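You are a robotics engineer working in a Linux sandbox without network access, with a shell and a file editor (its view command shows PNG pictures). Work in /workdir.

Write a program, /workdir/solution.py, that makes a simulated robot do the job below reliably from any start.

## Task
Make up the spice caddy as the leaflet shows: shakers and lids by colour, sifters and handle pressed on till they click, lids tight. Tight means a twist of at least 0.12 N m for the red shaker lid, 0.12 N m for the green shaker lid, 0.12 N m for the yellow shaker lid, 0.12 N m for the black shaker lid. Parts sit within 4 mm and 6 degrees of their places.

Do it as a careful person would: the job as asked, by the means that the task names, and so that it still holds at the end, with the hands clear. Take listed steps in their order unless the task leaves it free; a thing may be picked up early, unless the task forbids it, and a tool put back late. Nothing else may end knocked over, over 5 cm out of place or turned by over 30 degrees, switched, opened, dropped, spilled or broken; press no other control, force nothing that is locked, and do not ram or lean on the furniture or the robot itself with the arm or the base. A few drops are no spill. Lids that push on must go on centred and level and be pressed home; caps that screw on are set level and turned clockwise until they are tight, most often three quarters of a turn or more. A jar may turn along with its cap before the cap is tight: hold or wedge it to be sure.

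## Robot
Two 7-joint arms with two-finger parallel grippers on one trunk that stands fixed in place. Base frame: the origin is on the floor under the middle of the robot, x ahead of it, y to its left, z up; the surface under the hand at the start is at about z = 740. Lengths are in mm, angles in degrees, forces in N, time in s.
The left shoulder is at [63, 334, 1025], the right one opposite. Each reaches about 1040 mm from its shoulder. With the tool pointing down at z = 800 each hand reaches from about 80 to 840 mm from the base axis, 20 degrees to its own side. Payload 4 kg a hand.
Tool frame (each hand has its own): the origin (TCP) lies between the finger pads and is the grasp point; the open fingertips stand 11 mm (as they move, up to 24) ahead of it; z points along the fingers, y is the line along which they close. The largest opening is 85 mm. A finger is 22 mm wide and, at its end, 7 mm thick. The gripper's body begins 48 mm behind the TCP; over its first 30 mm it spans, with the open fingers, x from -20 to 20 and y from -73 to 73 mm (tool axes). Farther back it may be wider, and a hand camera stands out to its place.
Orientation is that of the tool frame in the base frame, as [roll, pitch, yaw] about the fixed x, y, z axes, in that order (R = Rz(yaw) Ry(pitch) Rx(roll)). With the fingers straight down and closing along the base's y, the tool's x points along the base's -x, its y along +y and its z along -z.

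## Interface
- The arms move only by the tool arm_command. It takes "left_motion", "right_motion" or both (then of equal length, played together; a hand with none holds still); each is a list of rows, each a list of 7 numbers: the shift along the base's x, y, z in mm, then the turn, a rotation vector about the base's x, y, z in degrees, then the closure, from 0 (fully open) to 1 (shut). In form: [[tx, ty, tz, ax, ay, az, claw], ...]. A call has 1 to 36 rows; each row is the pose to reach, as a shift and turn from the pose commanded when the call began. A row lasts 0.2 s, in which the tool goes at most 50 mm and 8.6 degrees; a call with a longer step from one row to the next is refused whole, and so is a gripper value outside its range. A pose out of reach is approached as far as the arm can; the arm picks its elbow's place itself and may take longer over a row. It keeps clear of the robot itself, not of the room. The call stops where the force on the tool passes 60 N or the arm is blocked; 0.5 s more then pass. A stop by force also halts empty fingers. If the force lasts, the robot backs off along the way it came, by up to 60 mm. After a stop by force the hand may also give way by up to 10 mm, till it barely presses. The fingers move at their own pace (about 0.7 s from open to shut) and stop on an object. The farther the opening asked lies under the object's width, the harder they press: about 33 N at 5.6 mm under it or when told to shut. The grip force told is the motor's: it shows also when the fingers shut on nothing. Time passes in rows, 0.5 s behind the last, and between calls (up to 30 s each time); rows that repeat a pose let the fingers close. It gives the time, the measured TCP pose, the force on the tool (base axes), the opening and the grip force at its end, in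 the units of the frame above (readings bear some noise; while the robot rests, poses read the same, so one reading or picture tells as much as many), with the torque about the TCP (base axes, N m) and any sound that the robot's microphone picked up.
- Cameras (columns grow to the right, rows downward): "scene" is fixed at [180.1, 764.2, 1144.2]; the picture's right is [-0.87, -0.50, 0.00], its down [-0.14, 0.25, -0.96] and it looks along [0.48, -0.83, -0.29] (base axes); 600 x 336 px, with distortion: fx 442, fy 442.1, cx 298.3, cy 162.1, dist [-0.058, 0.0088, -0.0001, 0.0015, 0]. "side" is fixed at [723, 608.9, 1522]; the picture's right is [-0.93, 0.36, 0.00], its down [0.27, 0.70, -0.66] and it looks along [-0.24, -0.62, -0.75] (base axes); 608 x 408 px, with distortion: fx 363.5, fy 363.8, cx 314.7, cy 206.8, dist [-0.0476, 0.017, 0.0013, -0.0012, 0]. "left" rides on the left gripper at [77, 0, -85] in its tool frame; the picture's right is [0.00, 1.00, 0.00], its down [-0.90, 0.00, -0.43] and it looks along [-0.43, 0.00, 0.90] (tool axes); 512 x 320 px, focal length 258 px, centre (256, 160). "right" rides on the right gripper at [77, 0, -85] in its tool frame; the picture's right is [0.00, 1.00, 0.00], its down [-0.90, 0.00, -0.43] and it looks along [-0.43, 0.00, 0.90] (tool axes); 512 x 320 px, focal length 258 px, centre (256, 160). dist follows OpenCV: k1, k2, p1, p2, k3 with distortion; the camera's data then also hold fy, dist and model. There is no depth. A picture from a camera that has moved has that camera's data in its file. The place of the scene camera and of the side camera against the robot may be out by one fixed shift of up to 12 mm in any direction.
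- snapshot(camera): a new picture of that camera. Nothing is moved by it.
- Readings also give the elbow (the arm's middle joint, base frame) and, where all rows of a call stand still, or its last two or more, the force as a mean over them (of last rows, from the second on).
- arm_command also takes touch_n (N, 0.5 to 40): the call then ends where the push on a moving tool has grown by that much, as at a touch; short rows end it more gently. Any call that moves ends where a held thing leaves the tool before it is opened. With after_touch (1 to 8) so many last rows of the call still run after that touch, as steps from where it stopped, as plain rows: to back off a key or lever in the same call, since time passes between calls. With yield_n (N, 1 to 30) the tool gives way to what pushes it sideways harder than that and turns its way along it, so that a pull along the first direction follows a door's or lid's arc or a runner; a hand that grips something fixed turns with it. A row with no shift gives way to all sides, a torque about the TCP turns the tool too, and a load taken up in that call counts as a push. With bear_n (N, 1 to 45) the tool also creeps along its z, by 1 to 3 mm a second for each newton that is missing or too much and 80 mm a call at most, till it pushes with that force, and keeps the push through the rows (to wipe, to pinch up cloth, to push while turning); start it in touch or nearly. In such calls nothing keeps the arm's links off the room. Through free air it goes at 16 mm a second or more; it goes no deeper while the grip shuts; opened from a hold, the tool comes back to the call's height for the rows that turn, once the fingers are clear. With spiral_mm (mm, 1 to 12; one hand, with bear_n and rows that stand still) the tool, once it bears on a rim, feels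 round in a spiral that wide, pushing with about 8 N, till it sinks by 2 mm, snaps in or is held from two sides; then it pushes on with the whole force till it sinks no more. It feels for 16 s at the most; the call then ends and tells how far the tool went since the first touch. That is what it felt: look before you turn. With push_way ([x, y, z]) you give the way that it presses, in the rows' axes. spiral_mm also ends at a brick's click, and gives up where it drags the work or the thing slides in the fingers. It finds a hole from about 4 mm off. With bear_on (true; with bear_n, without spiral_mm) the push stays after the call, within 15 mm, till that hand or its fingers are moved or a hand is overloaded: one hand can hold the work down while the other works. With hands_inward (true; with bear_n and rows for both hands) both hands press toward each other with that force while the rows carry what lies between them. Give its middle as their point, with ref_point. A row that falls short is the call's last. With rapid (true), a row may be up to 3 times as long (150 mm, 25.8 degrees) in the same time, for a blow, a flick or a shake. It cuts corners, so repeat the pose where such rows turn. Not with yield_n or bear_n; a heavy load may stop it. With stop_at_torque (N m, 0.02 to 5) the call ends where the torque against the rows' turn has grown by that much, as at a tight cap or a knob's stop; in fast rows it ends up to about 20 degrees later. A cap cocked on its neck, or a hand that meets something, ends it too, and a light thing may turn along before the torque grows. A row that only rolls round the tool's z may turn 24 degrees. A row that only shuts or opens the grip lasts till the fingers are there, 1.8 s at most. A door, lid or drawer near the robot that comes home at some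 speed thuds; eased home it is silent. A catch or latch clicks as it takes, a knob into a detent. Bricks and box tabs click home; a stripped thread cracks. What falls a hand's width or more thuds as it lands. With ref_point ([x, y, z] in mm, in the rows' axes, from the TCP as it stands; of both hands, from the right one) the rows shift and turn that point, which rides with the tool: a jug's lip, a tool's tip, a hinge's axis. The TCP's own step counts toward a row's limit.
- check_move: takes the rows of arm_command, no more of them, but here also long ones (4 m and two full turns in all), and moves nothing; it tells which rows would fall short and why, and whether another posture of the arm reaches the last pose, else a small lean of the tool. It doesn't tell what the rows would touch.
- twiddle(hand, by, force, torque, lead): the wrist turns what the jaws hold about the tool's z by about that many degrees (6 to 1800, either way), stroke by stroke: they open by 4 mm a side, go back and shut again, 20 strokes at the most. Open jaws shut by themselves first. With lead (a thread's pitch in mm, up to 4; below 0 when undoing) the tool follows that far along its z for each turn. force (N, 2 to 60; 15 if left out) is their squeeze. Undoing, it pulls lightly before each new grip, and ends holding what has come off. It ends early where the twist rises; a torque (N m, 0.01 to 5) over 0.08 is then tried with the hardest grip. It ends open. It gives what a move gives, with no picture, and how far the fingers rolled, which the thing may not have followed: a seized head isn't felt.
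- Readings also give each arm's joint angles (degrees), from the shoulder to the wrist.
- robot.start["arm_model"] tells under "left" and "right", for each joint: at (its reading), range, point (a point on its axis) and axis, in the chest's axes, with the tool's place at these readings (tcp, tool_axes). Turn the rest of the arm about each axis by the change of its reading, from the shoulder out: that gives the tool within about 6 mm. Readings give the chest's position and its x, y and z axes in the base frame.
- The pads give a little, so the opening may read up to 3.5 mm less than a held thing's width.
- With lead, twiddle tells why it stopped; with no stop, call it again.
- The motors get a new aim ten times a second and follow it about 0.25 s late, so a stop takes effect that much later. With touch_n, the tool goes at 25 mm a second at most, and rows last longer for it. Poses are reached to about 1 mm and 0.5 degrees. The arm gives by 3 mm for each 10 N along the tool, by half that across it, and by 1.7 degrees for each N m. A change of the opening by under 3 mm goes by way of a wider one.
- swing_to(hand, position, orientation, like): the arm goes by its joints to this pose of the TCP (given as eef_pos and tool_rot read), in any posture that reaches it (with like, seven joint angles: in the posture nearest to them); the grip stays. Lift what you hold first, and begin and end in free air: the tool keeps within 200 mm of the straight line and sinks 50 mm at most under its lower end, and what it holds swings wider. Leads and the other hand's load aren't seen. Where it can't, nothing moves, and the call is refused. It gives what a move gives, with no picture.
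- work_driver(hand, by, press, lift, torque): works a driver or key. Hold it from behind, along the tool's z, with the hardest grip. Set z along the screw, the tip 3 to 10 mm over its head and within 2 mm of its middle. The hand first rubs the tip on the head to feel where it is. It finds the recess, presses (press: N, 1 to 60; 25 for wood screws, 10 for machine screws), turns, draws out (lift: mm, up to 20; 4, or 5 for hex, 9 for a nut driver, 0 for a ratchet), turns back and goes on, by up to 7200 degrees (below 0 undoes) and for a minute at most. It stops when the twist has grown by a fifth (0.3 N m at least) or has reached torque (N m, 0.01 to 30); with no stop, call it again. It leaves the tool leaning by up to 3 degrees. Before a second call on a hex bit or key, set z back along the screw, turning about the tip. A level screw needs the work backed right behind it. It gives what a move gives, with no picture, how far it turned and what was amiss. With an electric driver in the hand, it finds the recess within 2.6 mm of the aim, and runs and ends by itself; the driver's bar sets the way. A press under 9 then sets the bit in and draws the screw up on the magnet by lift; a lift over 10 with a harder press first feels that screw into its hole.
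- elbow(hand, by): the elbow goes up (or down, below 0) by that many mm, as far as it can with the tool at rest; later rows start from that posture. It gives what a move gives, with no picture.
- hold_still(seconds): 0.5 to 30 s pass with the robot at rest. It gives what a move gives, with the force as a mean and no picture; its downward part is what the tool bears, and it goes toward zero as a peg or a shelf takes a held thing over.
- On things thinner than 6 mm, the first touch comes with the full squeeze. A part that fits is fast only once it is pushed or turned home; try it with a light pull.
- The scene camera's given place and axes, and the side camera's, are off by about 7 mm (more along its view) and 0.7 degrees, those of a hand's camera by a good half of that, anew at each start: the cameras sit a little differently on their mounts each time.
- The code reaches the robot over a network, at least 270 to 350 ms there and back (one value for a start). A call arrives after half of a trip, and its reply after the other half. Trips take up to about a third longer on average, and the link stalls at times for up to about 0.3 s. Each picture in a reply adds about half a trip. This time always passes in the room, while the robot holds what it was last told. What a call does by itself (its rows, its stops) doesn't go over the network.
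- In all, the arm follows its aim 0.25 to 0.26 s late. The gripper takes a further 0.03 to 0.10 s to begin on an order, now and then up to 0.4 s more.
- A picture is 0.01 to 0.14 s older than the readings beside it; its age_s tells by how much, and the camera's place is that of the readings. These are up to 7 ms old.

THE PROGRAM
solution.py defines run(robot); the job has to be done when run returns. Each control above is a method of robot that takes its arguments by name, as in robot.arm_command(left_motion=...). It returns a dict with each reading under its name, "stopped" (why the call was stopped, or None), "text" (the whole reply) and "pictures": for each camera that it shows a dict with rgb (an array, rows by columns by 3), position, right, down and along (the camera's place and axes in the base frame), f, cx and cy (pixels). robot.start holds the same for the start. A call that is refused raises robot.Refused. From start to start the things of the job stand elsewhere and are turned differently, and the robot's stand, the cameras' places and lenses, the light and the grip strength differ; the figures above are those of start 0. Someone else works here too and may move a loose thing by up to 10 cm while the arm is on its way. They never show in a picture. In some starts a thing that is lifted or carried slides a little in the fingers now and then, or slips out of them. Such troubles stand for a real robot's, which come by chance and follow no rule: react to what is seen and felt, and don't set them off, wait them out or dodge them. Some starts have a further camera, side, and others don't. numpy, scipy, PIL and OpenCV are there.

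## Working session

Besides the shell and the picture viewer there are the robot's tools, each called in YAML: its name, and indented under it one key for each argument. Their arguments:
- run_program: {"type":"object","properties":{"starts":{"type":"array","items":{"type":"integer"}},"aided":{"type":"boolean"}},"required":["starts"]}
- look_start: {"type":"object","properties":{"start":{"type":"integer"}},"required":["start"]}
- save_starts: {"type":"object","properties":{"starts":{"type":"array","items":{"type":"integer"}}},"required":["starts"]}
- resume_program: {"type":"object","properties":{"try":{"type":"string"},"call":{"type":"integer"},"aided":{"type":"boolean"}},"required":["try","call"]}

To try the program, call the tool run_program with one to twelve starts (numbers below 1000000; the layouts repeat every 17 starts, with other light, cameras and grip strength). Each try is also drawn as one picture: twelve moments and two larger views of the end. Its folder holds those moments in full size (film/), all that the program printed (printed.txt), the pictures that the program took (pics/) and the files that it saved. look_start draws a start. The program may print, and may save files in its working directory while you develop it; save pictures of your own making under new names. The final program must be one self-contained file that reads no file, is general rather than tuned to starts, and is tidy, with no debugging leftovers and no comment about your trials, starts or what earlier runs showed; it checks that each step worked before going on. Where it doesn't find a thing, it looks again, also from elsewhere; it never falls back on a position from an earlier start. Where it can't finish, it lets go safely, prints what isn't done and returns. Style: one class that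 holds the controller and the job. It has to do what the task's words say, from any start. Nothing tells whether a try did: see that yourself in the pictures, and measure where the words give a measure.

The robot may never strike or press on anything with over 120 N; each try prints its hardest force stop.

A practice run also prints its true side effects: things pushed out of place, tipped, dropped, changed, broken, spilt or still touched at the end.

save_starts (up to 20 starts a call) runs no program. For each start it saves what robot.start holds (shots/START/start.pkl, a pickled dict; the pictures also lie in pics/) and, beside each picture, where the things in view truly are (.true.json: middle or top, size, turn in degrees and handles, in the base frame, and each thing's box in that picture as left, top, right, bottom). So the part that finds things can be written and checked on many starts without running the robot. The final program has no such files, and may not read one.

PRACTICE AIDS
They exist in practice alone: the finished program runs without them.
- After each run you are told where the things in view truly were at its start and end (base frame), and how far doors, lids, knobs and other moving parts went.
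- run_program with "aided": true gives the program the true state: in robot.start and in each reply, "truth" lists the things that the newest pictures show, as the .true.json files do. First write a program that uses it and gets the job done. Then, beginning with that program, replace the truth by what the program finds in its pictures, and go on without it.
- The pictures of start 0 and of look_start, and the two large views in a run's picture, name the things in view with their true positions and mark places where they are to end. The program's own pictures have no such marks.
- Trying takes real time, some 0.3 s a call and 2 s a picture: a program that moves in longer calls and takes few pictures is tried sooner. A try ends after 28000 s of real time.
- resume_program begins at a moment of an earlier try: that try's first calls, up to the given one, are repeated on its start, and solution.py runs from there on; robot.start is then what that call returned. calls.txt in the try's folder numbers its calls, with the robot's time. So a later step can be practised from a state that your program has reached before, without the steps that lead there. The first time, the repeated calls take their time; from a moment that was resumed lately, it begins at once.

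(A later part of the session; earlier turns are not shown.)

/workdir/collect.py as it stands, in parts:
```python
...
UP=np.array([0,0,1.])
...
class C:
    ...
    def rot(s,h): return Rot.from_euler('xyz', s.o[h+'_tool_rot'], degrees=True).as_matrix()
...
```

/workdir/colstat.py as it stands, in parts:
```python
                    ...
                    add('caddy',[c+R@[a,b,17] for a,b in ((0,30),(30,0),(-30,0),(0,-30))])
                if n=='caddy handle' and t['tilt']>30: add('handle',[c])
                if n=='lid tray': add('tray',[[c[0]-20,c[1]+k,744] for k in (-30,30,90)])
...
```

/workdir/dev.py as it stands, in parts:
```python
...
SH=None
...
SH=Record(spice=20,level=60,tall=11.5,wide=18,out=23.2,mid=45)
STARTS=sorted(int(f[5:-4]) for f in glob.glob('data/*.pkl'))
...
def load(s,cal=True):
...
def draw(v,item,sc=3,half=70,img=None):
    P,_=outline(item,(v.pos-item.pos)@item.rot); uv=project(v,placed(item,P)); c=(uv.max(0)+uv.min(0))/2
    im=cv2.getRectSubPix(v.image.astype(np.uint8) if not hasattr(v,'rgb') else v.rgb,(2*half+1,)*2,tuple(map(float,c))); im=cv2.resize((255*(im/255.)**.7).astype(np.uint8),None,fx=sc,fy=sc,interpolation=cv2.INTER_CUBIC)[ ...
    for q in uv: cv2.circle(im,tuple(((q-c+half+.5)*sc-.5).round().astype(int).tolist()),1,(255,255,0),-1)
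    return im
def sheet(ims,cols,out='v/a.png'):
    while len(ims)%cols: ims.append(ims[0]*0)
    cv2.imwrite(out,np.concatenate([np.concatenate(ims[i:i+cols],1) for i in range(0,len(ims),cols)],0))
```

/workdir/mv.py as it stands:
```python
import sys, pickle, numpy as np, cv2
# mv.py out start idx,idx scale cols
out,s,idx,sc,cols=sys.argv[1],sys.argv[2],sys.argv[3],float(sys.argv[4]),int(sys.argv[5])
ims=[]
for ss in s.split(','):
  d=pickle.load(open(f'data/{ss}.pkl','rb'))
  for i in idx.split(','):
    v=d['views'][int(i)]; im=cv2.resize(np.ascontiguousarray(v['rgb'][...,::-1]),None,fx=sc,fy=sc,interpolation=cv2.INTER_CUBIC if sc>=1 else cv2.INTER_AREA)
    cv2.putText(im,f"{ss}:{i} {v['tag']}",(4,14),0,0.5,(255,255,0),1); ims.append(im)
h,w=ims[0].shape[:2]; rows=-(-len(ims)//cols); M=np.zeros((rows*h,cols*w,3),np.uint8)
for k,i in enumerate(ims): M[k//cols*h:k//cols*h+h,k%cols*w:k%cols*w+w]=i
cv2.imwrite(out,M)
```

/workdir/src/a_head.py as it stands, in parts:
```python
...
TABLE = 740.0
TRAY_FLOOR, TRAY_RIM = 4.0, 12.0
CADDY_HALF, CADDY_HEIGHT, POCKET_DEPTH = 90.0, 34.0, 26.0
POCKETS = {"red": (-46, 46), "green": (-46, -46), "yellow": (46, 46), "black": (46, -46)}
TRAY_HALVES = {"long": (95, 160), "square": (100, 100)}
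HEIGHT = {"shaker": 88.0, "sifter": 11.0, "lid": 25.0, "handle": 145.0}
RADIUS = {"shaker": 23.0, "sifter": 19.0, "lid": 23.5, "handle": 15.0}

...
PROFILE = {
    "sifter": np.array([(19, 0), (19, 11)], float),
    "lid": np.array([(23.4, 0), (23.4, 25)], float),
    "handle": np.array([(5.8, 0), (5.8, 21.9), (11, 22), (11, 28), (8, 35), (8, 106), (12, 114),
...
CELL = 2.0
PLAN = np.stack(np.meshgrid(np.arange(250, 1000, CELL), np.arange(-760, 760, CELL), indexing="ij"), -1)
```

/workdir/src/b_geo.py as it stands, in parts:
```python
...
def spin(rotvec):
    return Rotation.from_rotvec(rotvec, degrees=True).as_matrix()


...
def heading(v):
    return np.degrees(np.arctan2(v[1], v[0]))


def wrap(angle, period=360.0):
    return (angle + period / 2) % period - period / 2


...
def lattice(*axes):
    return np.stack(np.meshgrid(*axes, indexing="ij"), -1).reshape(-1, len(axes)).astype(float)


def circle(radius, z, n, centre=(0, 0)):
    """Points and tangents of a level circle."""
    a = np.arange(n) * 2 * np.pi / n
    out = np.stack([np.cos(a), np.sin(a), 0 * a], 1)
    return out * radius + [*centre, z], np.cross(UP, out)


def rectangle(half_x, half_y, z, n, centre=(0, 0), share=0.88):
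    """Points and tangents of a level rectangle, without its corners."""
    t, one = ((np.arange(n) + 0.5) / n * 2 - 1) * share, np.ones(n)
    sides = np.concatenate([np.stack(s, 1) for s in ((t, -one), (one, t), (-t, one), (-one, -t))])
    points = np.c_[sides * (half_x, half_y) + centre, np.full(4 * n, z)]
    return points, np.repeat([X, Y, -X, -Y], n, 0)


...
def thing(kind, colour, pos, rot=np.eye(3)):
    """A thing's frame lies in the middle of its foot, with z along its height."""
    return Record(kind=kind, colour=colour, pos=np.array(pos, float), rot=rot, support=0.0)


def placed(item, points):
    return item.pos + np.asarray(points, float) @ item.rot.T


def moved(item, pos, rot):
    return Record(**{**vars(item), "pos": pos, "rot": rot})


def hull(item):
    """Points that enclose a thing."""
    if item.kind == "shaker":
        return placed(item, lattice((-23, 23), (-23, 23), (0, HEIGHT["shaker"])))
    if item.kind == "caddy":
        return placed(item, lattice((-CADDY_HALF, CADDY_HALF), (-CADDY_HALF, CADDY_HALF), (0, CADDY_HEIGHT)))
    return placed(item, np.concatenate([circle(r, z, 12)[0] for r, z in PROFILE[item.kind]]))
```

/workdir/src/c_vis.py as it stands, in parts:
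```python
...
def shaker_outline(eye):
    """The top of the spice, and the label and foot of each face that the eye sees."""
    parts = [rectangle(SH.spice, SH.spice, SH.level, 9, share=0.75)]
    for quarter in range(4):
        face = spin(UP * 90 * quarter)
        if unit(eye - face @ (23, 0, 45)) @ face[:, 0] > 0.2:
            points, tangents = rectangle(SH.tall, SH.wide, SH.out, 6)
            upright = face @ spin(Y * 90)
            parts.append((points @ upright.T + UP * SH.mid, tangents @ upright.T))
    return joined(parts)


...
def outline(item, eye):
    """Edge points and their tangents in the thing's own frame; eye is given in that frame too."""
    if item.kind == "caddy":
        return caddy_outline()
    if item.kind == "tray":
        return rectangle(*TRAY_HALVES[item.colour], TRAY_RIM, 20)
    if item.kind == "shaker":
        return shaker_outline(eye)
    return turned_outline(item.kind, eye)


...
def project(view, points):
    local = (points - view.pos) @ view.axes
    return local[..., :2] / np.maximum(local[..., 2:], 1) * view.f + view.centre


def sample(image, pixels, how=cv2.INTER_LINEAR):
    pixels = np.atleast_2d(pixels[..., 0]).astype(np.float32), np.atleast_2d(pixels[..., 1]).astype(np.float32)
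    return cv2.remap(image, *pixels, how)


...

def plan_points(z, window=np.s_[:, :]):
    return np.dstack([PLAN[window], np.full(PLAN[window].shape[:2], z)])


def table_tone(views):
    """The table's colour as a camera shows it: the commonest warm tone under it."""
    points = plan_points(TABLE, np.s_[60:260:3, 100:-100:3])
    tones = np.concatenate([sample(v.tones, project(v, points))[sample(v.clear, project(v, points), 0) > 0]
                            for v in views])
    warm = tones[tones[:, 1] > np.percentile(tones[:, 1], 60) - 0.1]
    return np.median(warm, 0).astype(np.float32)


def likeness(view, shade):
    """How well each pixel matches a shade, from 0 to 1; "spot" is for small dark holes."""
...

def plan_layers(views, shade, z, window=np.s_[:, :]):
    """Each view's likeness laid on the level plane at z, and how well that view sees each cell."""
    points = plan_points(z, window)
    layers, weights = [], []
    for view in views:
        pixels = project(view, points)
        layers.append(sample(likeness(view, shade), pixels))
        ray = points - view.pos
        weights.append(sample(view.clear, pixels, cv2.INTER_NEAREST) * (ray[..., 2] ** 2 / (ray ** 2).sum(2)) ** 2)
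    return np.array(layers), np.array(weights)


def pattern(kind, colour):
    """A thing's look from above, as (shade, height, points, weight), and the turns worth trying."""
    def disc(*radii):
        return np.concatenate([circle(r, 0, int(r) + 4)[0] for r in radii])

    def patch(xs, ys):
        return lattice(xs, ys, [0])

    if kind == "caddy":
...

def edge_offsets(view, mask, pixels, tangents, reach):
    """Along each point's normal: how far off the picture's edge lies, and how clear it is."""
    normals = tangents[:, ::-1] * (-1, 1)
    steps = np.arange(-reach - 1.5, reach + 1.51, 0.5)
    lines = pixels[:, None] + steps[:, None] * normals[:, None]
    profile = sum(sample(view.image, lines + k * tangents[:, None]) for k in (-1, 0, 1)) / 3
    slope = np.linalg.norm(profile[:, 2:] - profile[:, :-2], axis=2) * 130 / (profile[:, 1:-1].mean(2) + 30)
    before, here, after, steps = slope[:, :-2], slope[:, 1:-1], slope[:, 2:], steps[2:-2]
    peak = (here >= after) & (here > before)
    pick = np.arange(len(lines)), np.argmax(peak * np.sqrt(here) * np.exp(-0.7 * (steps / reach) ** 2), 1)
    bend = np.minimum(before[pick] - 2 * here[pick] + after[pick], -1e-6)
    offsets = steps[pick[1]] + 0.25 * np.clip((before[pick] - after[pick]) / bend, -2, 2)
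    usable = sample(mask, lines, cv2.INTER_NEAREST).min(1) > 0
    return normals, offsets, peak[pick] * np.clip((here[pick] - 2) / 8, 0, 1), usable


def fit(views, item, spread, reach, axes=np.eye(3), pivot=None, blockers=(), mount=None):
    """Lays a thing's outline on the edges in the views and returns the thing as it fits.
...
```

View /workdir/v/a.png

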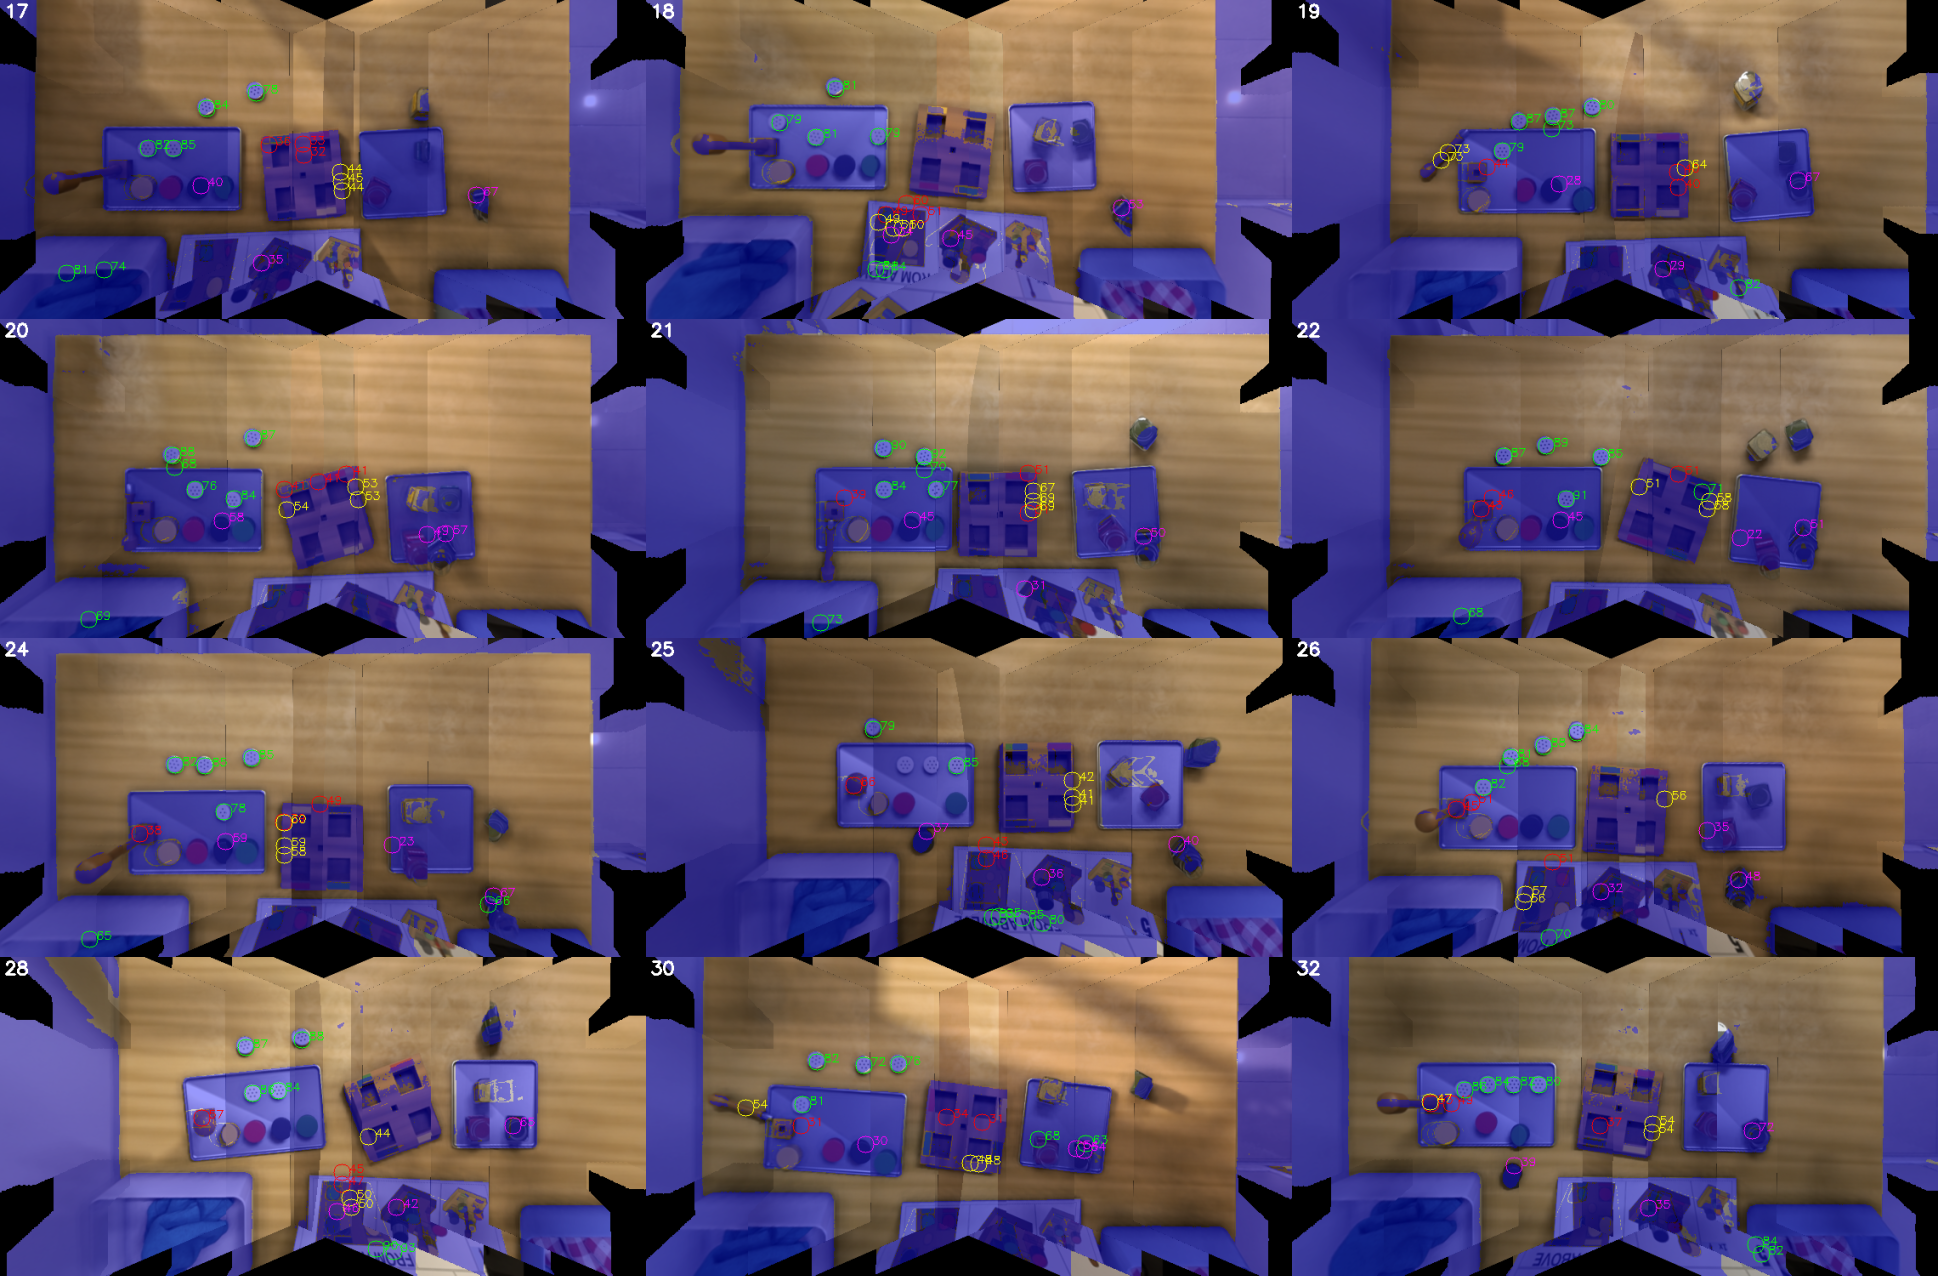

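```bash
cd /workdir && python3 mv.py v/b.png 20,21,33,17 13,14,24,25 0.9 4 && python3 mv.py v/c.png 20 0,1,2,11 0.9 4 && python3 -c "
import cv2,numpy as np
cv2.imwrite('v/a.png',np.concatenate([cv2.imread('v/b.png'),cv2.imread('v/c.png')]))"
```

```text
(no output)
```

View /workdir/v/a.png

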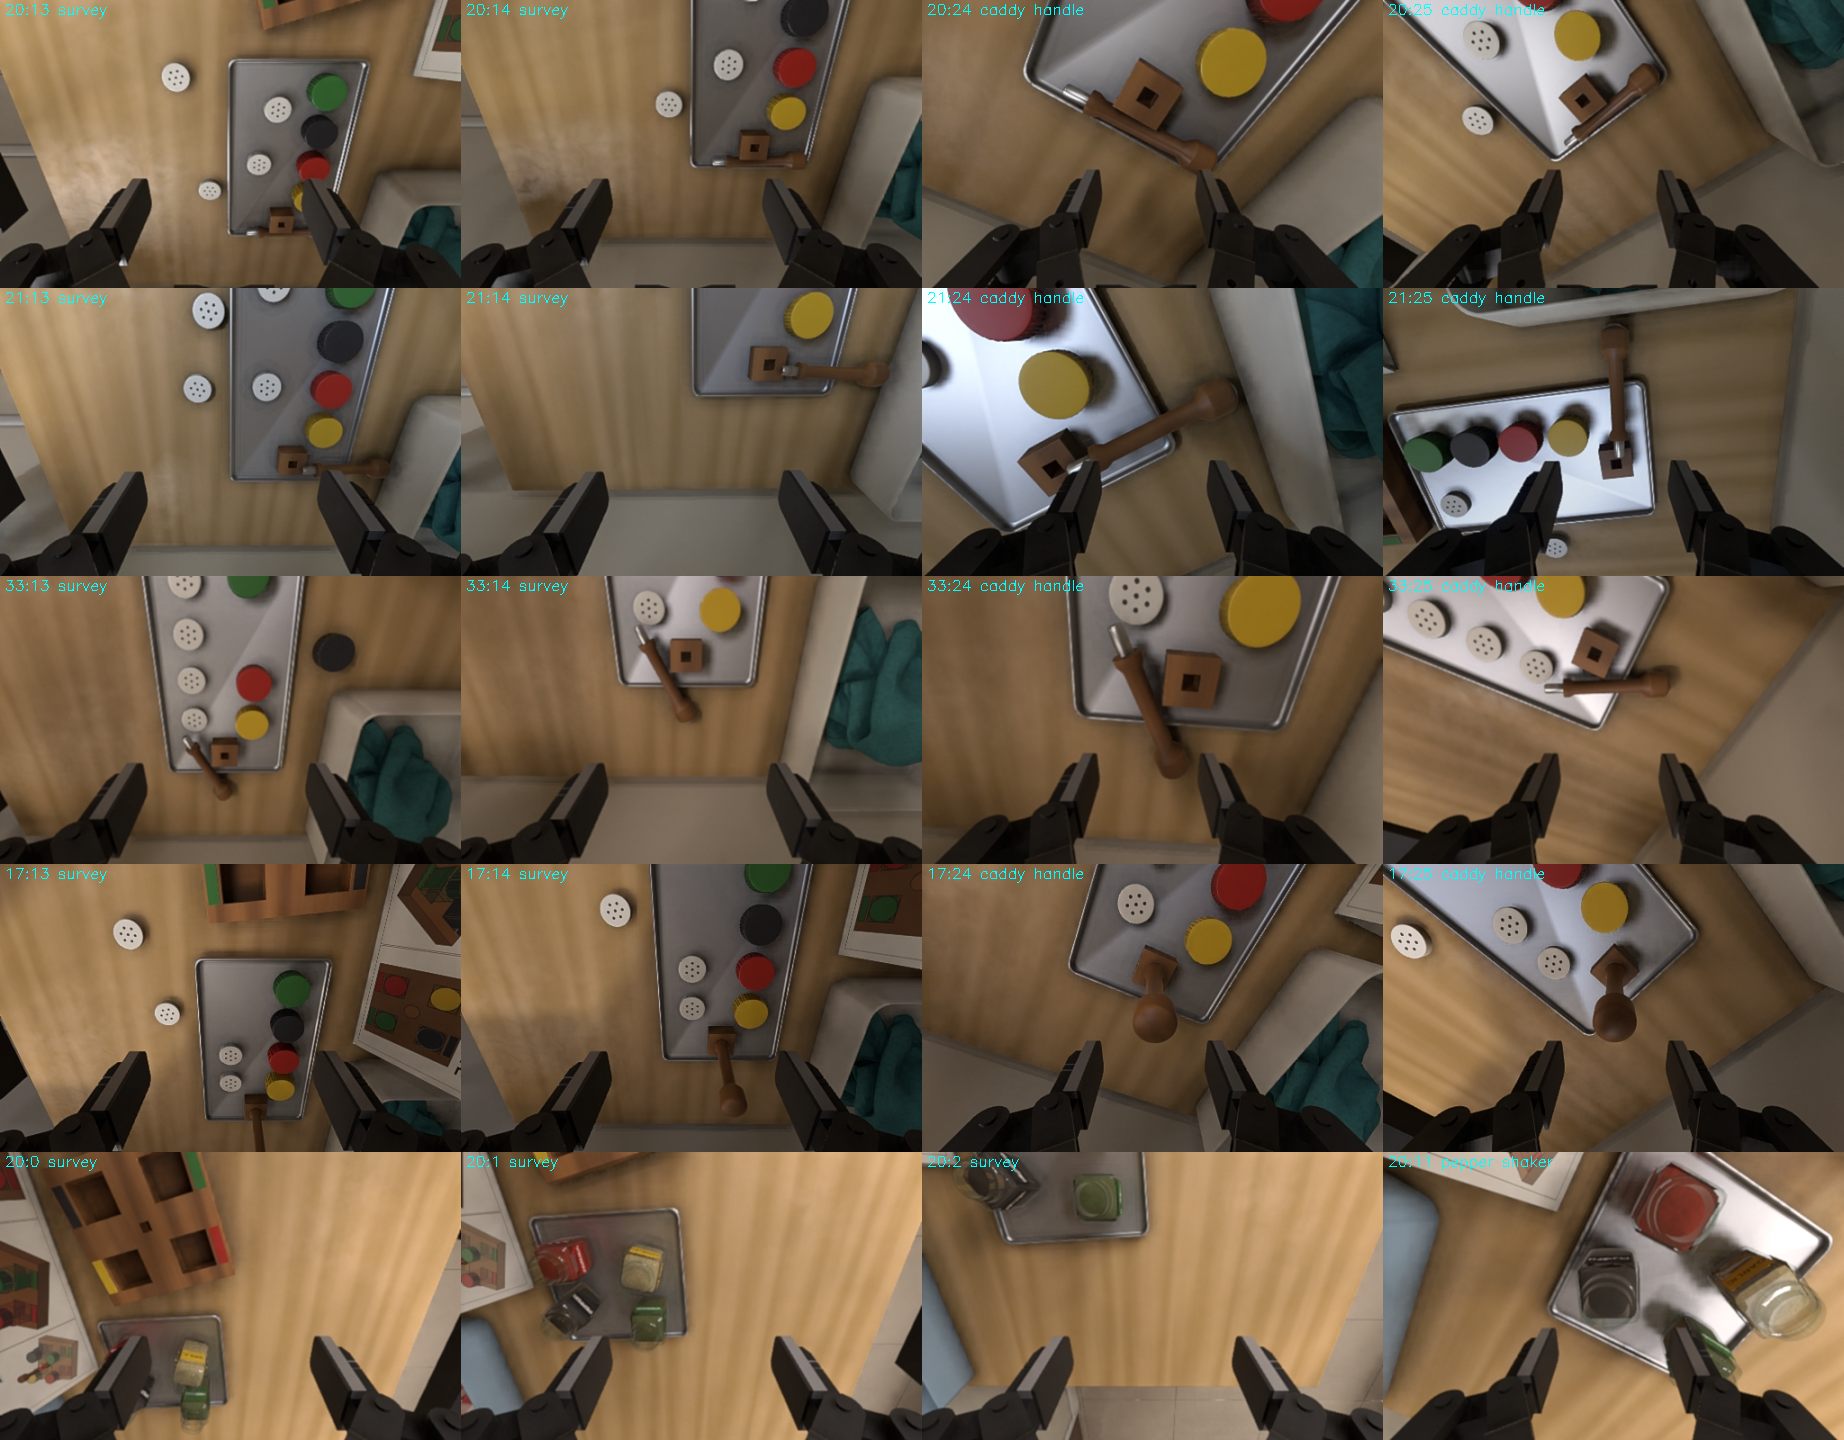

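```bash
cd /workdir && cat > t3.py <<'EOF'
import dev, vis0
from dev import *
import collections
R_=collections.defaultdict(list)
def big(v,c): 
    uv=project(v,c); return 40<uv[0]<470 and 30<uv[1]<230 and np.linalg.norm(v.pos-c)<340
for s in STARTS:
    V,T=load(s)
    for v in V: v.img=v.image; v.cx,v.cy=v.centre
    for t in T:
        hand='left' if t.kind=='shaker' or t.colour=='square' else 'right'
        vs=[v for v in V if v.hand==hand and big(v,t.pos+UP*30)]
        if t.kind=='shaker':
            def ol(v,x):
                dev.SH=Record(spice=x[3],level=x[4],tall=x[5],wide=x[6],out=23.2,mid=x[7]); R=spin(UP*x[2])@t.rot; p=t.pos+[x[0],x[1],0]
                P,Tn=dev.shaker_outline((v.pos-t.pos)@t.rot); return p+P@R.T,Tn@R.T
            x,sup,res=vis0.fit(vs,ol,[0,0,0,20,60,11.5,18,45],[3,3,3,2,4,3,2,3],[4,3,3,2,2,1.5,1.5]); R_['shaker '+t.colour].append([*x[3:],sup])
        if t.kind in('lid','sifter'):
            def ol(v,x):
                e=v.pos-t.pos; P,Tn=circle(x[2],x[3],40); Q,Tq=circle(x[4],0,40); k=(circle(1,0,40)[0]@e[:3]*1>RADIUS[t.kind]+15)
                return t.pos+[x[0],x[1],0]+np.r_[P,Q[k]],np.r_[Tn,Tq[k]]
            x,sup,res=vis0.fit(vs,ol,[0,0,RADIUS[t.kind],HEIGHT[t.kind],RADIUS[t.kind]],[3,3,2,3,2],[4,3,2,2,1.5]); R_[t.kind+' '+t.colour].append([*x[2:],sup])
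        if t.kind=='tray':
            vs=[v for v in V if v.hand==hand and v.tag=='survey']
            def ol(v,x):
                P,Tn=rectangle(x[3],x[4],x[5],20); R=spin(UP*x[2])@t.rot; return t.pos+[x[0],x[1],0]+P@R.T,Tn@R.T
            x,sup,res=vis0.fit(vs,ol,[0,0,0,*TRAY_HALVES[t.colour],12],[3,3,2,3,3,3],[4,3,2,2,1.5]); R_[t.kind+t.colour].append([*x,sup])
for k,a in sorted(R_.items()): print(k,len(a),np.median(a,0).round(2),(np.subtract(*np.percentile(a,[84,16],axis=0))/2).round(2))
EOF
python3 t3.py
```

```text
Traceback (most recent call last):
  File "/workdir/t3.py", line 22, in <module>
    x,sup,res=vis0.fit(vs,ol,[0,0,RADIUS[t.kind],HEIGHT[t.kind],RADIUS[t.kind]],[3,3,2,3,2],[4,3,2,2,1.5]); R_[t.kind+' '+t.colour].append([*x[2:],sup])
              ~~~~~~~~^^^^^^^^^^^^^^^^^^^^^^^^^^^^^^^^^^^^^^^^^^^^^^^^^^^^^^^^^^^^^^^^^^^^^^^^^^^^^^^^^^^^
  File "/workdir/vis0.py", line 53, in fit
    J,D,W=np.concatenate(J),np.concatenate(D),np.concatenate(W); dx=np.zeros(len(x))
          ~~~~~~~~~~~~~~^^^
ValueError: need at least one array to concatenate
```

```bash
cd /workdir && sed -i "s/        if t.kind=='shaker':$/        if not vs: print('no views',s,t.name,t.pos); continue\n        if t.kind=='shaker':/" t3.py && python3 t3.py
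```

```text
no views 26 white sifter [469. -91. 740.]
lid black 13 [23.35 24.55 23.18  0.84] [0.08 0.45 0.12 0.03]
lid green 13 [23.33 24.52 23.28  0.91] [0.11 0.55 0.25 0.04]
lid red 13 [23.33 24.38 23.17  0.95] [0.06 0.53 0.13 0.03]
lid yellow 13 [23.4  24.38 23.3   0.98] [0.05 0.27 0.1  0.02]
shaker black 13 [20.84 59.86  7.79 17.94 44.37  0.73] [0.18 0.75 3.17 0.67 1.55 0.06]
shaker green 13 [20.9  60.45 11.23 18.02 45.58  0.81] [0.21 0.98 1.68 0.51 1.25 0.09]
shaker red 13 [21.   59.31 11.06 17.99 44.01  0.83] [0.24 0.98 2.18 0.44 2.45 0.04]
shaker yellow 13 [20.83 60.04 11.45 17.73 45.45  0.9 ] [0.07 0.3  0.12 0.22 0.35 0.04]
sifter white 51 [18.86 10.27 17.79  0.89] [0.1  0.81 1.11 0.07]
traylong 13 [ 1.4200e+00  8.9000e-01 -2.0000e-02  9.4070e+01  1.5874e+02  1.0270e+01
  9.3000e-01] [0.73 0.65 0.18 0.8  0.66 2.02 0.05]
traysquare 13 [ 8.000e-01 -3.500e-01  2.000e-02  9.901e+01  9.928e+01  9.920e+00
  9.000e-01] [0.72 0.68 0.23 0.34 0.59 0.53 0.04]
```

```bash
cd /workdir && python3 - <<'EOF'
import re
p='src/c_vis.py'; s=open(p).read()
s=s.replace("rectangle(SH.spice, SH.spice, SH.level, 9, share=0.75)","rectangle(20.9, 20.9, SPICE_LEVEL, 9, share=0.75)")
s=s.replace("rectangle(SH.tall, SH.wide, SH.out, 6)","rectangle(11.45, 17.8, 23.2, 6)").replace("UP * SH.mid","UP * 45.3")
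s=s.replace("The top of the spice, and the label and foot of each face that the eye sees.","The top of the spice, and the label of each face that the eye sees.")
s=s.replace("rectangle(*TRAY_HALVES[item.colour], TRAY_RIM, 20)","rectangle(*np.subtract(TRAY_HALVES[item.colour], 1), TRAY_RIM - 2, 20)")
a=s.index("def pattern("); b=s.index("def edge_offsets(")
s=s[:a]+'''def pattern(item):
    """A thing's look from above, as level sets of points in its frame: (shade, points, weight)."""
    def rings(z, *radii):
        return np.concatenate([circle(r, z, int(r) + 4)[0] for r in radii])

    colour = item.colour
    if item.kind == "caddy":
        marks = [(c, lattice(np.sign(x) * np.array([78, 83]), y + np.arange(-18, 19, 6), [CADDY_HEIGHT]), 0.2)
                 for c, (x, y) in POCKETS.items()]
        return marks + [("wood", lattice(np.arange(-80, 81, 10), (-15, 15), [CADDY_HEIGHT]), 0.2)]
    if item.kind == "tray":
        half = np.array(TRAY_HALVES[colour])
        return [("steel", rectangle(*half - 6, 8, 20)[0], 1), ("steel", rectangle(*half + 6, 8, 20)[0], -1)]
    if item.kind == "shaker":
        spice = colour + " spice"
        return [(spice, rings(SPICE_LEVEL, 4, 10, 16), 0.9), (spice, rings(SPICE_LEVEL, 34), -0.5),
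                (colour, rings(45, 22, 25), 0.4), (colour, rings(45, 40), -0.4)]
    if item.kind == "sifter":
        return [("white", rings(11, 5, 15, 16), 0.4), ("spot", rings(11, 1, 9, 10, 11), 1.5),
                ("spot", rings(11, 15), -1)]
    if item.kind == "lid":
        return [(colour, rings(25, 6, 14, 20), 1), (colour, rings(25, 28, 34), -0.7)]
    if lies(item):
        shaft = np.arange(26, 140, 5)
        return [("wood", lattice([0], (-5, 0, 5), shaft), 1), ("wood", lattice([0], (-19, 19), shaft), -0.5)]
    return [("wood", rings(z, *radii), weight) for z in (45, 85, 125) for radii, weight in (((2, 5), 0.33), ((26,), -0.2))]


def resemblance(views, item):
    """How well the colours at a thing's place match its pattern."""
    total = 0.0
    for shade, points, weight in pattern(item):
        pixels = [project(view, placed(item, points)) for view in views]
        values = np.concatenate([sample(likeness(v, shade), p)[sample(v.clear, p, cv2.INTER_NEAREST) > 0]
                                 for v, p in zip(views, pixels)])
        total += weight * values.sum() / max(len(values), 3)
    return total


def candidates(views, item, yaws, allowed, count):
    """The thing at those places and turns on the plan where its pattern matches best."""
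    parts = [(shade, placed(item, points), weight) for shade, points, weight in pattern(item)]
    maps = {}
    for shade, z in {(shade, round(points[0, 2])) for shade, points, _ in parts}:
        layers, weights = plan_layers(views, shade, z)
        maps[shade, z] = np.float32((layers * weights).sum(0) / (weights.sum(0) + 0.02))
    scores = np.zeros((len(yaws), *allowed.shape), np.float32)
    for score, yaw in zip(scores, yaws):
        for shade, points, weight in parts:
            cells = np.round((points @ spin(UP * yaw).T)[:, :2] / CELL).astype(int)
            reach = abs(cells).max()
            kernel = np.zeros((2 * reach + 1,) * 2, np.float32)
            np.add.at(kernel, tuple((cells + reach).T), weight / len(cells))
            score += cv2.filter2D(maps[shade, round(points[0, 2])], -1, kernel, borderType=cv2.BORDER_CONSTANT)
    best = scores.max(0) * allowed
    peaks = np.argwhere((best == ndimage.maximum_filter(best, 11)) & (best > 0.15))
    found = []
    for i, j in sorted(peaks, key=lambda peak: -best[tuple(peak)])[:count]:
        turn = spin(UP * yaws[scores[:, i, j].argmax()])
        found.append(moved(item, turn @ item.pos + [*PLAN[i, j], 0], turn @ item.rot))
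    return found


'''+s[b:]
s=s.replace('''def plan_layers(views, shade, z, window=np.s_[:, :]):''','def plan_layers(views, shade, z):').replace("points = plan_points(z, window)","points = plan_points(z)")
s=s.replace('''def plan_points(z, window=np.s_[:, :]):
    return np.dstack([PLAN[window], np.full(PLAN[window].shape[:2], z)])''','''def plan_points(z):
    return np.dstack([PLAN, np.full(PLAN.shape[:2], z)])''').replace("plan_points(TABLE, np.s_[60:260:3, 100:-100:3])","plan_points(TABLE)[60:260:3, 100:-100:3]")
s+='''

def seeing(views, item):
    """Those of the views that show the thing's middle."""
    return [v for v in views if sample(v.clear, project(v, middle(item)), cv2.INTER_NEAREST).any()]


def settle(views, guess, blockers=(), reach=6.0):
    """Fits a thing that stands or lies on the table from a rough place, and rates the result."""
    views = seeing(views, guess)
    if not views:
        return Record(**{**vars(guess), "support": 0.0, "rating": 0.0})
    starts, spread = [guess], (8, 8, 2, 0, 0, 0)
    if guess.kind in ("caddy", "tray"):
        spread = (10, 10, 1, 0, 0, 5)
    elif guess.kind == "shaker":
        spread = (8, 8, 2, 0, 0, 15)
        if not guess.support:
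            starts = [moved(guess, guess.pos, spin(UP * yaw)) for yaw in range(0, 90, 15)]
    elif lies(guess):
        spread = (8, 8, 4, 5, 5, 8)
        if not guess.support:
            starts = [moved(guess, guess.pos + guess.rot[:, 2] * shift, guess.rot) for shift in (-16, -8, 0, 8, 16)]
    elif guess.kind == "handle":
        spread = (8, 8, 2, 1, 1, 0)
    found = max((fit(views, s, spread, reach, pivot=middle(s), blockers=blockers) for s in starts),
                key=lambda result: result.support)
    found.rating = found.support * np.sqrt(max(resemblance(views, found), 0))
    return found


def search(views, kind, colour, allowed, count=3):
    """Likely things of one kind within the allowed cells of the plan, the best first."""
    yaws = {"caddy": range(0, 360, 5), "tray": range(0, 180, 3)}.get(kind, [0])
    foot = TABLE if kind in ("caddy", "tray") else TABLE + (7 if kind == "handle" else 2)
    guesses = candidates(views, thing(kind, colour, (0, 0, foot)), yaws, allowed, count)
    if kind == "handle":
        half = HEIGHT[kind] / 2
        for guess in candidates(views, thing(kind, colour, (-half, 0, TABLE + 19), spin(Y * 90)),
                                range(0, 180, 6), allowed, count):
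            guesses += [guess, moved(guess, placed(guess, UP * (2 * half + 20)), spin(UP * 180) @ guess.rot)]
    return sorted((settle(views, guess) for guess in guesses), key=lambda found: -found.rating)


def footprint(item, margin):
    """The cells of the plan under a thing, with a margin round it."""
    mask = np.zeros(PLAN.shape[:2], np.uint8)
    cells = ((hull(item)[:, :2] - PLAN[0, 0]) / CELL).round().astype(np.int32)
    cv2.fillConvexPoly(mask, cv2.convexHull(cells[:, ::-1].copy()), 1)
    return cv2.distanceTransform(1 - mask, cv2.DIST_L2, 5) * CELL <= margin


def surroundings(views, known):
    """For each cell of the plan: how deep it lies in what stands round the work; below 0 on free table."""
    layers, weights = plan_layers(views, "table", TABLE)
    bare = ndimage.binary_opening((layers * (weights > 0.02)).max(0) > 0.25, iterations=3)
    for item in known:
        bare |= footprint(item, 14)
    core = ndimage.distance_transform_edt(~bare) * CELL > 40
    free = ndimage.distance_transform_edt(~core) * CELL > 40
    labels, _ = ndimage.label(free)
    free = ndimage.binary_fill_holes(labels == np.bincount(labels[free]).argmax())
    return (ndimage.distance_transform_edt(~free) - ndimage.distance_transform_edt(free)) * CELL
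'''
open(p,'w').write(s)
p='src/a_head.py'; s=open(p).read()
s=s.replace('''np.array([(19, 0), (19, 11)], float)''','np.array([(18.9, 0), (18.9, 10.6)], float)').replace("(23.4, 0), (23.4, 25)","(23.3, 0), (23.3, 24.6)")
s=s.replace('''RADIUS = {''','''SPICE_LEVEL = 60.0
RADIUS = {''').replace('''HEIGHT = {"shaker"''','''HEIGHT = {"caddy": CADDY_HEIGHT, "tray": TRAY_RIM, "shaker"''')
open(p,'w').write(s)
p='src/b_geo.py'; s=open(p).read()
s=s.replace('''def hull(item):''','''def middle(item):
    return placed(item, UP * HEIGHT[item.kind] / 2)


def lies(item):
    return abs(item.rot[2, 2]) < 0.7


def hull(item):''').replace('''    if item.kind == "caddy":
        return placed(item, lattice((-CADDY''','''    if item.kind == "tray":
        return placed(item, lattice(*np.outer(TRAY_HALVES[item.colour], (-1, 1)), (0, TRAY_RIM)))
    if item.kind == "caddy":
        return placed(item, lattice((-CADDY''')
open(p,'w').write(s)
EOF
sed -i '/^SH=/d' dev.py
cat > t4.py <<'EOF'
from dev import *
import time,collections
S=collections.defaultdict(list); ims=[]
for s in (list(map(int,sys.argv[1:])) or STARTS):
    V,T=load(s); sv=[v for v in V if v.tag=='survey']; t0=time.time()
    allowed=np.ones(PLAN.shape[:2],bool); known=[]
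    def log(kind,colour,C):
        tr=[t for t in T if (t.kind.replace('lying','handle'),t.colour)==(kind,colour)]
        d=[min(np.hypot(*(middle(c)-t.pos)[:2]) for t in tr) for c in C]
        good=[(c.rating,c.support,e) for c,e in zip(C,d) if e<6]; good=good[:len(tr)]; bad=[c.rating for c,e in zip(C,d) if e>=6]
        if len(good)<len(tr) or max(bad,default=0)>min(good)[0]: print('FAIL',s,kind,colour,[(round(c.rating,2),round(e)) for c,e in zip(C,d)])
        ye=abs(wrap(heading(C[0].rot[:,0])-heading(tr[0].rot[:,0]),90)) if kind=='shaker' else 0
        if good: S[kind,colour].append((min(good)[0],min(g[1] for g in good),max(bad,default=0),max(g[2] for g in good),ye))
    for kind,colour in (('caddy',None),('tray','long'),('tray','square')):
        C=search(sv,kind,colour,allowed,2); log(kind,colour,C); known.append(C[0]); allowed&=~footprint(C[0],40)
    depth=surroundings(sv,known); allowed=(depth<0)&~footprint(known[0],5)
    for kind,colour in [('lid',c) for c in POCKETS]+[('shaker',c) for c in POCKETS]+[('sifter','white'),('handle',None)]:
        C=search(sv,kind,colour,allowed,7 if kind=='sifter' else 3); log(kind,colour,C)
        if kind=='handle':
            h=C[0]; vs=seeing([v for v in V if v.hand=='right' and v.tag in('survey','caddy handle')],h); h=settle(vs,h)
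            ims+=[draw(v,h,2,90) for v in vs[-2:]]; print(s,'handle',round(h.rating,2),middle(h).round(1),h.rot[:,2].round(2),[(t.t['centre'],t.t['tilt']) for t in T if hasattr(t,'t')],round(time.time()-t0))
for k,a in S.items():
    a=np.array(a); print(k,'rating',a[:,0].min().round(2),np.median(a[:,0]).round(2),'sup',a[:,1].min().round(2),'bad',a[:,2].max().round(2),'err',a[:,3].max().round(1),a[:,4].max().round(1))
sheet([ims[i] for i in range(1,len(ims),2)]+ims[0:4:2],5)
EOF
python3 t4.py
```

```text
FAIL 17 shaker red [(np.float32(0.34), 7), (np.float32(0.19), 350), (np.float32(0.12), 465)]
FAIL 17 shaker black [(np.float32(0.42), 7), (np.float32(0.15), 649), (np.float32(0.06), 976)]
FAIL 17 handle None [(np.float32(0.24), 19), (np.float32(0.24), 2), (np.float32(0.16), 143), (np.float32(0.15), 42), (np.float32(0.13), 356), (np.float32(0.13), 61), (np.float32(0.12), 36), (np.float32(0.12), 378), (np.float32(0.12), 144)]
17 handle 0.18 [ 648.4 -483.7  817. ] [-0.    0.03  1.  ] [([645.0, -465.0, 819.0], 0)] 11
FAIL 18 handle None [(np.float32(0.29), 51), (np.float32(0.26), 5), (np.float32(0.25), 75), (np.float32(0.22), 377), (np.float32(0.2), 344), (np.float32(0.18), 38), (np.float32(0.18), 95), (np.float32(0.15), 341), (np.float32(0.14), 341)]
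18 handle 0.17 [ 592.9 -514.1  766.2] [-0.01  0.98  0.21] [([595.0, -465.0, 819.0], 0)] 12
19 handle 0.57 [ 609.  -392.4  758. ] [ 0.71 -0.7  -0.03] [([608.0, -393.0, 758.0], 93)] 12
FAIL 20 shaker black [(np.float32(0.37), 8), (np.float32(0.27), 36), (np.float32(0.15), 670)]
20 handle 0.37 [ 709.2 -445.4  756.1] [0.99 0.09 0.07] [([708.0, -443.0, 757.0], 88)] 12
FAIL 21 shaker red [(np.float32(0.39), 8), (np.float32(0.19), 519), (np.float32(0.19), 310)]
21 handle 0.53 [ 779.2 -324.9  762.8] [ 0.99 -0.07 -0.11] [([779.0, -326.0, 764.0], 99)] 11
FAIL 22 handle None [(np.float32(0.3), 522), (np.float32(0.24), 7), (np.float32(0.22), 528), (np.float32(0.17), 22), (np.float32(0.17), 49), (np.float32(0.16), 338), (np.float32(0.15), 335), (np.float32(0.15), 300), (np.float32(0.12), 18)]
22 handle 0.0 [681.9 214.5 768.3] [ 0.95 -0.29 -0.03] [([692.0, -307.0, 819.0], 0)] 11
FAIL 24 shaker green [(np.float32(0.43), 8), (np.float32(0.11), 580)]
FAIL 24 handle None [(np.float32(0.2), 488), (np.float32(0.19), 8), (np.float32(0.19), 490), (np.float32(0.16), 323), (np.float32(0.12), 31), (np.float32(0.11), 327), (np.float32(0.11), 492), (np.float32(0.07), 485), (np.float32(0.04), 413)]
24 handle 0.31 [794.9  68.5 769.2] [-1.    0.02 -0.02] [([705.0, -410.0, 819.0], 0)] 11
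FAIL 25 shaker black [(np.float32(0.36), 7), (np.float32(0.17), 597), (np.float32(0.12), 166)]
25 handle 0.33 [ 595.6 -264.   818.6] [-0.01 -0.    1.  ] [([595.0, -265.0, 819.0], 0)] 11
26 handle 0.35 [ 646.  -363.7  822. ] [-0.01  0.    1.  ] [([645.0, -365.0, 819.0], 0)] 11
28 handle 0.36 [ 626.5 -274.9  818.5] [-0. -0.  1.] [([625.0, -274.0, 819.0], 0)] 11
30 handle 0.43 [ 605.3 -520.7  755.6] [-0.3  -0.95 -0.01] [([606.0, -520.0, 756.0], 92)] 11
FAIL 32 handle None [(np.float32(0.4), 16), (np.float32(0.26), 53), (np.float32(0.23), 64), (np.float32(0.22), 50), (np.float32(0.19), 32), (np.float32(0.19), 7), (np.float32(0.16), 407), (np.float32(0.11), 395), (np.float32(0.1), 402)]
32 handle 0.29 [ 595.9 -429.5  819.4] [0.01 0.01 1.  ] [([595.0, -415.0, 819.0], 0)] 11
33 handle 0.45 [ 566.6 -342.3  761.2] [ 0.43 -0.9  -0.09] [([567.0, -344.0, 762.0], 97)] 11
('caddy', None) rating 0.46 0.69 sup 0.63 bad 0.11 err 1.5 0.0
('tray', 'long') rating 0.57 0.74 sup 0.67 bad 0.39 err 3.8 0.0
('tray', 'square') rating 0.39 0.6 sup 0.66 bad 0.48 err 3.5 0.0
('lid', 'red') rating 0.6 0.75 sup 0.73 bad 0.26 err 2.2 0.0
('lid', 'green') rating 0.67 0.77 sup 0.77 bad 0.21 err 2.0 0.0
('lid', 'yellow') rating 0.59 0.72 sup 0.68 bad 0.25 err 2.1 0.0
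('lid', 'black') rating 0.55 0.73 sup 0.7 bad 0.24 err 2.9 0.0
('shaker', 'green') rating 0.51 0.59 sup 0.61 bad 0.2 err 5.5 5.2
('shaker', 'yellow') rating 0.63 0.75 sup 0.79 bad 0.17 err 2.2 1.9
('sifter', 'white') rating 0.57 0.72 sup 0.6 bad 0.35 err 3.3 0.0
('handle', None) rating 0.24 0.39 sup 0.47 bad 0.34 err 5.4 0.0
('shaker', 'red') rating 0.36 0.46 sup 0.48 bad 0.36 err 5.2 14.3
('shaker', 'black') rating 0.32 0.46 sup 0.5 bad 0.22 err 3.9 17.7
```

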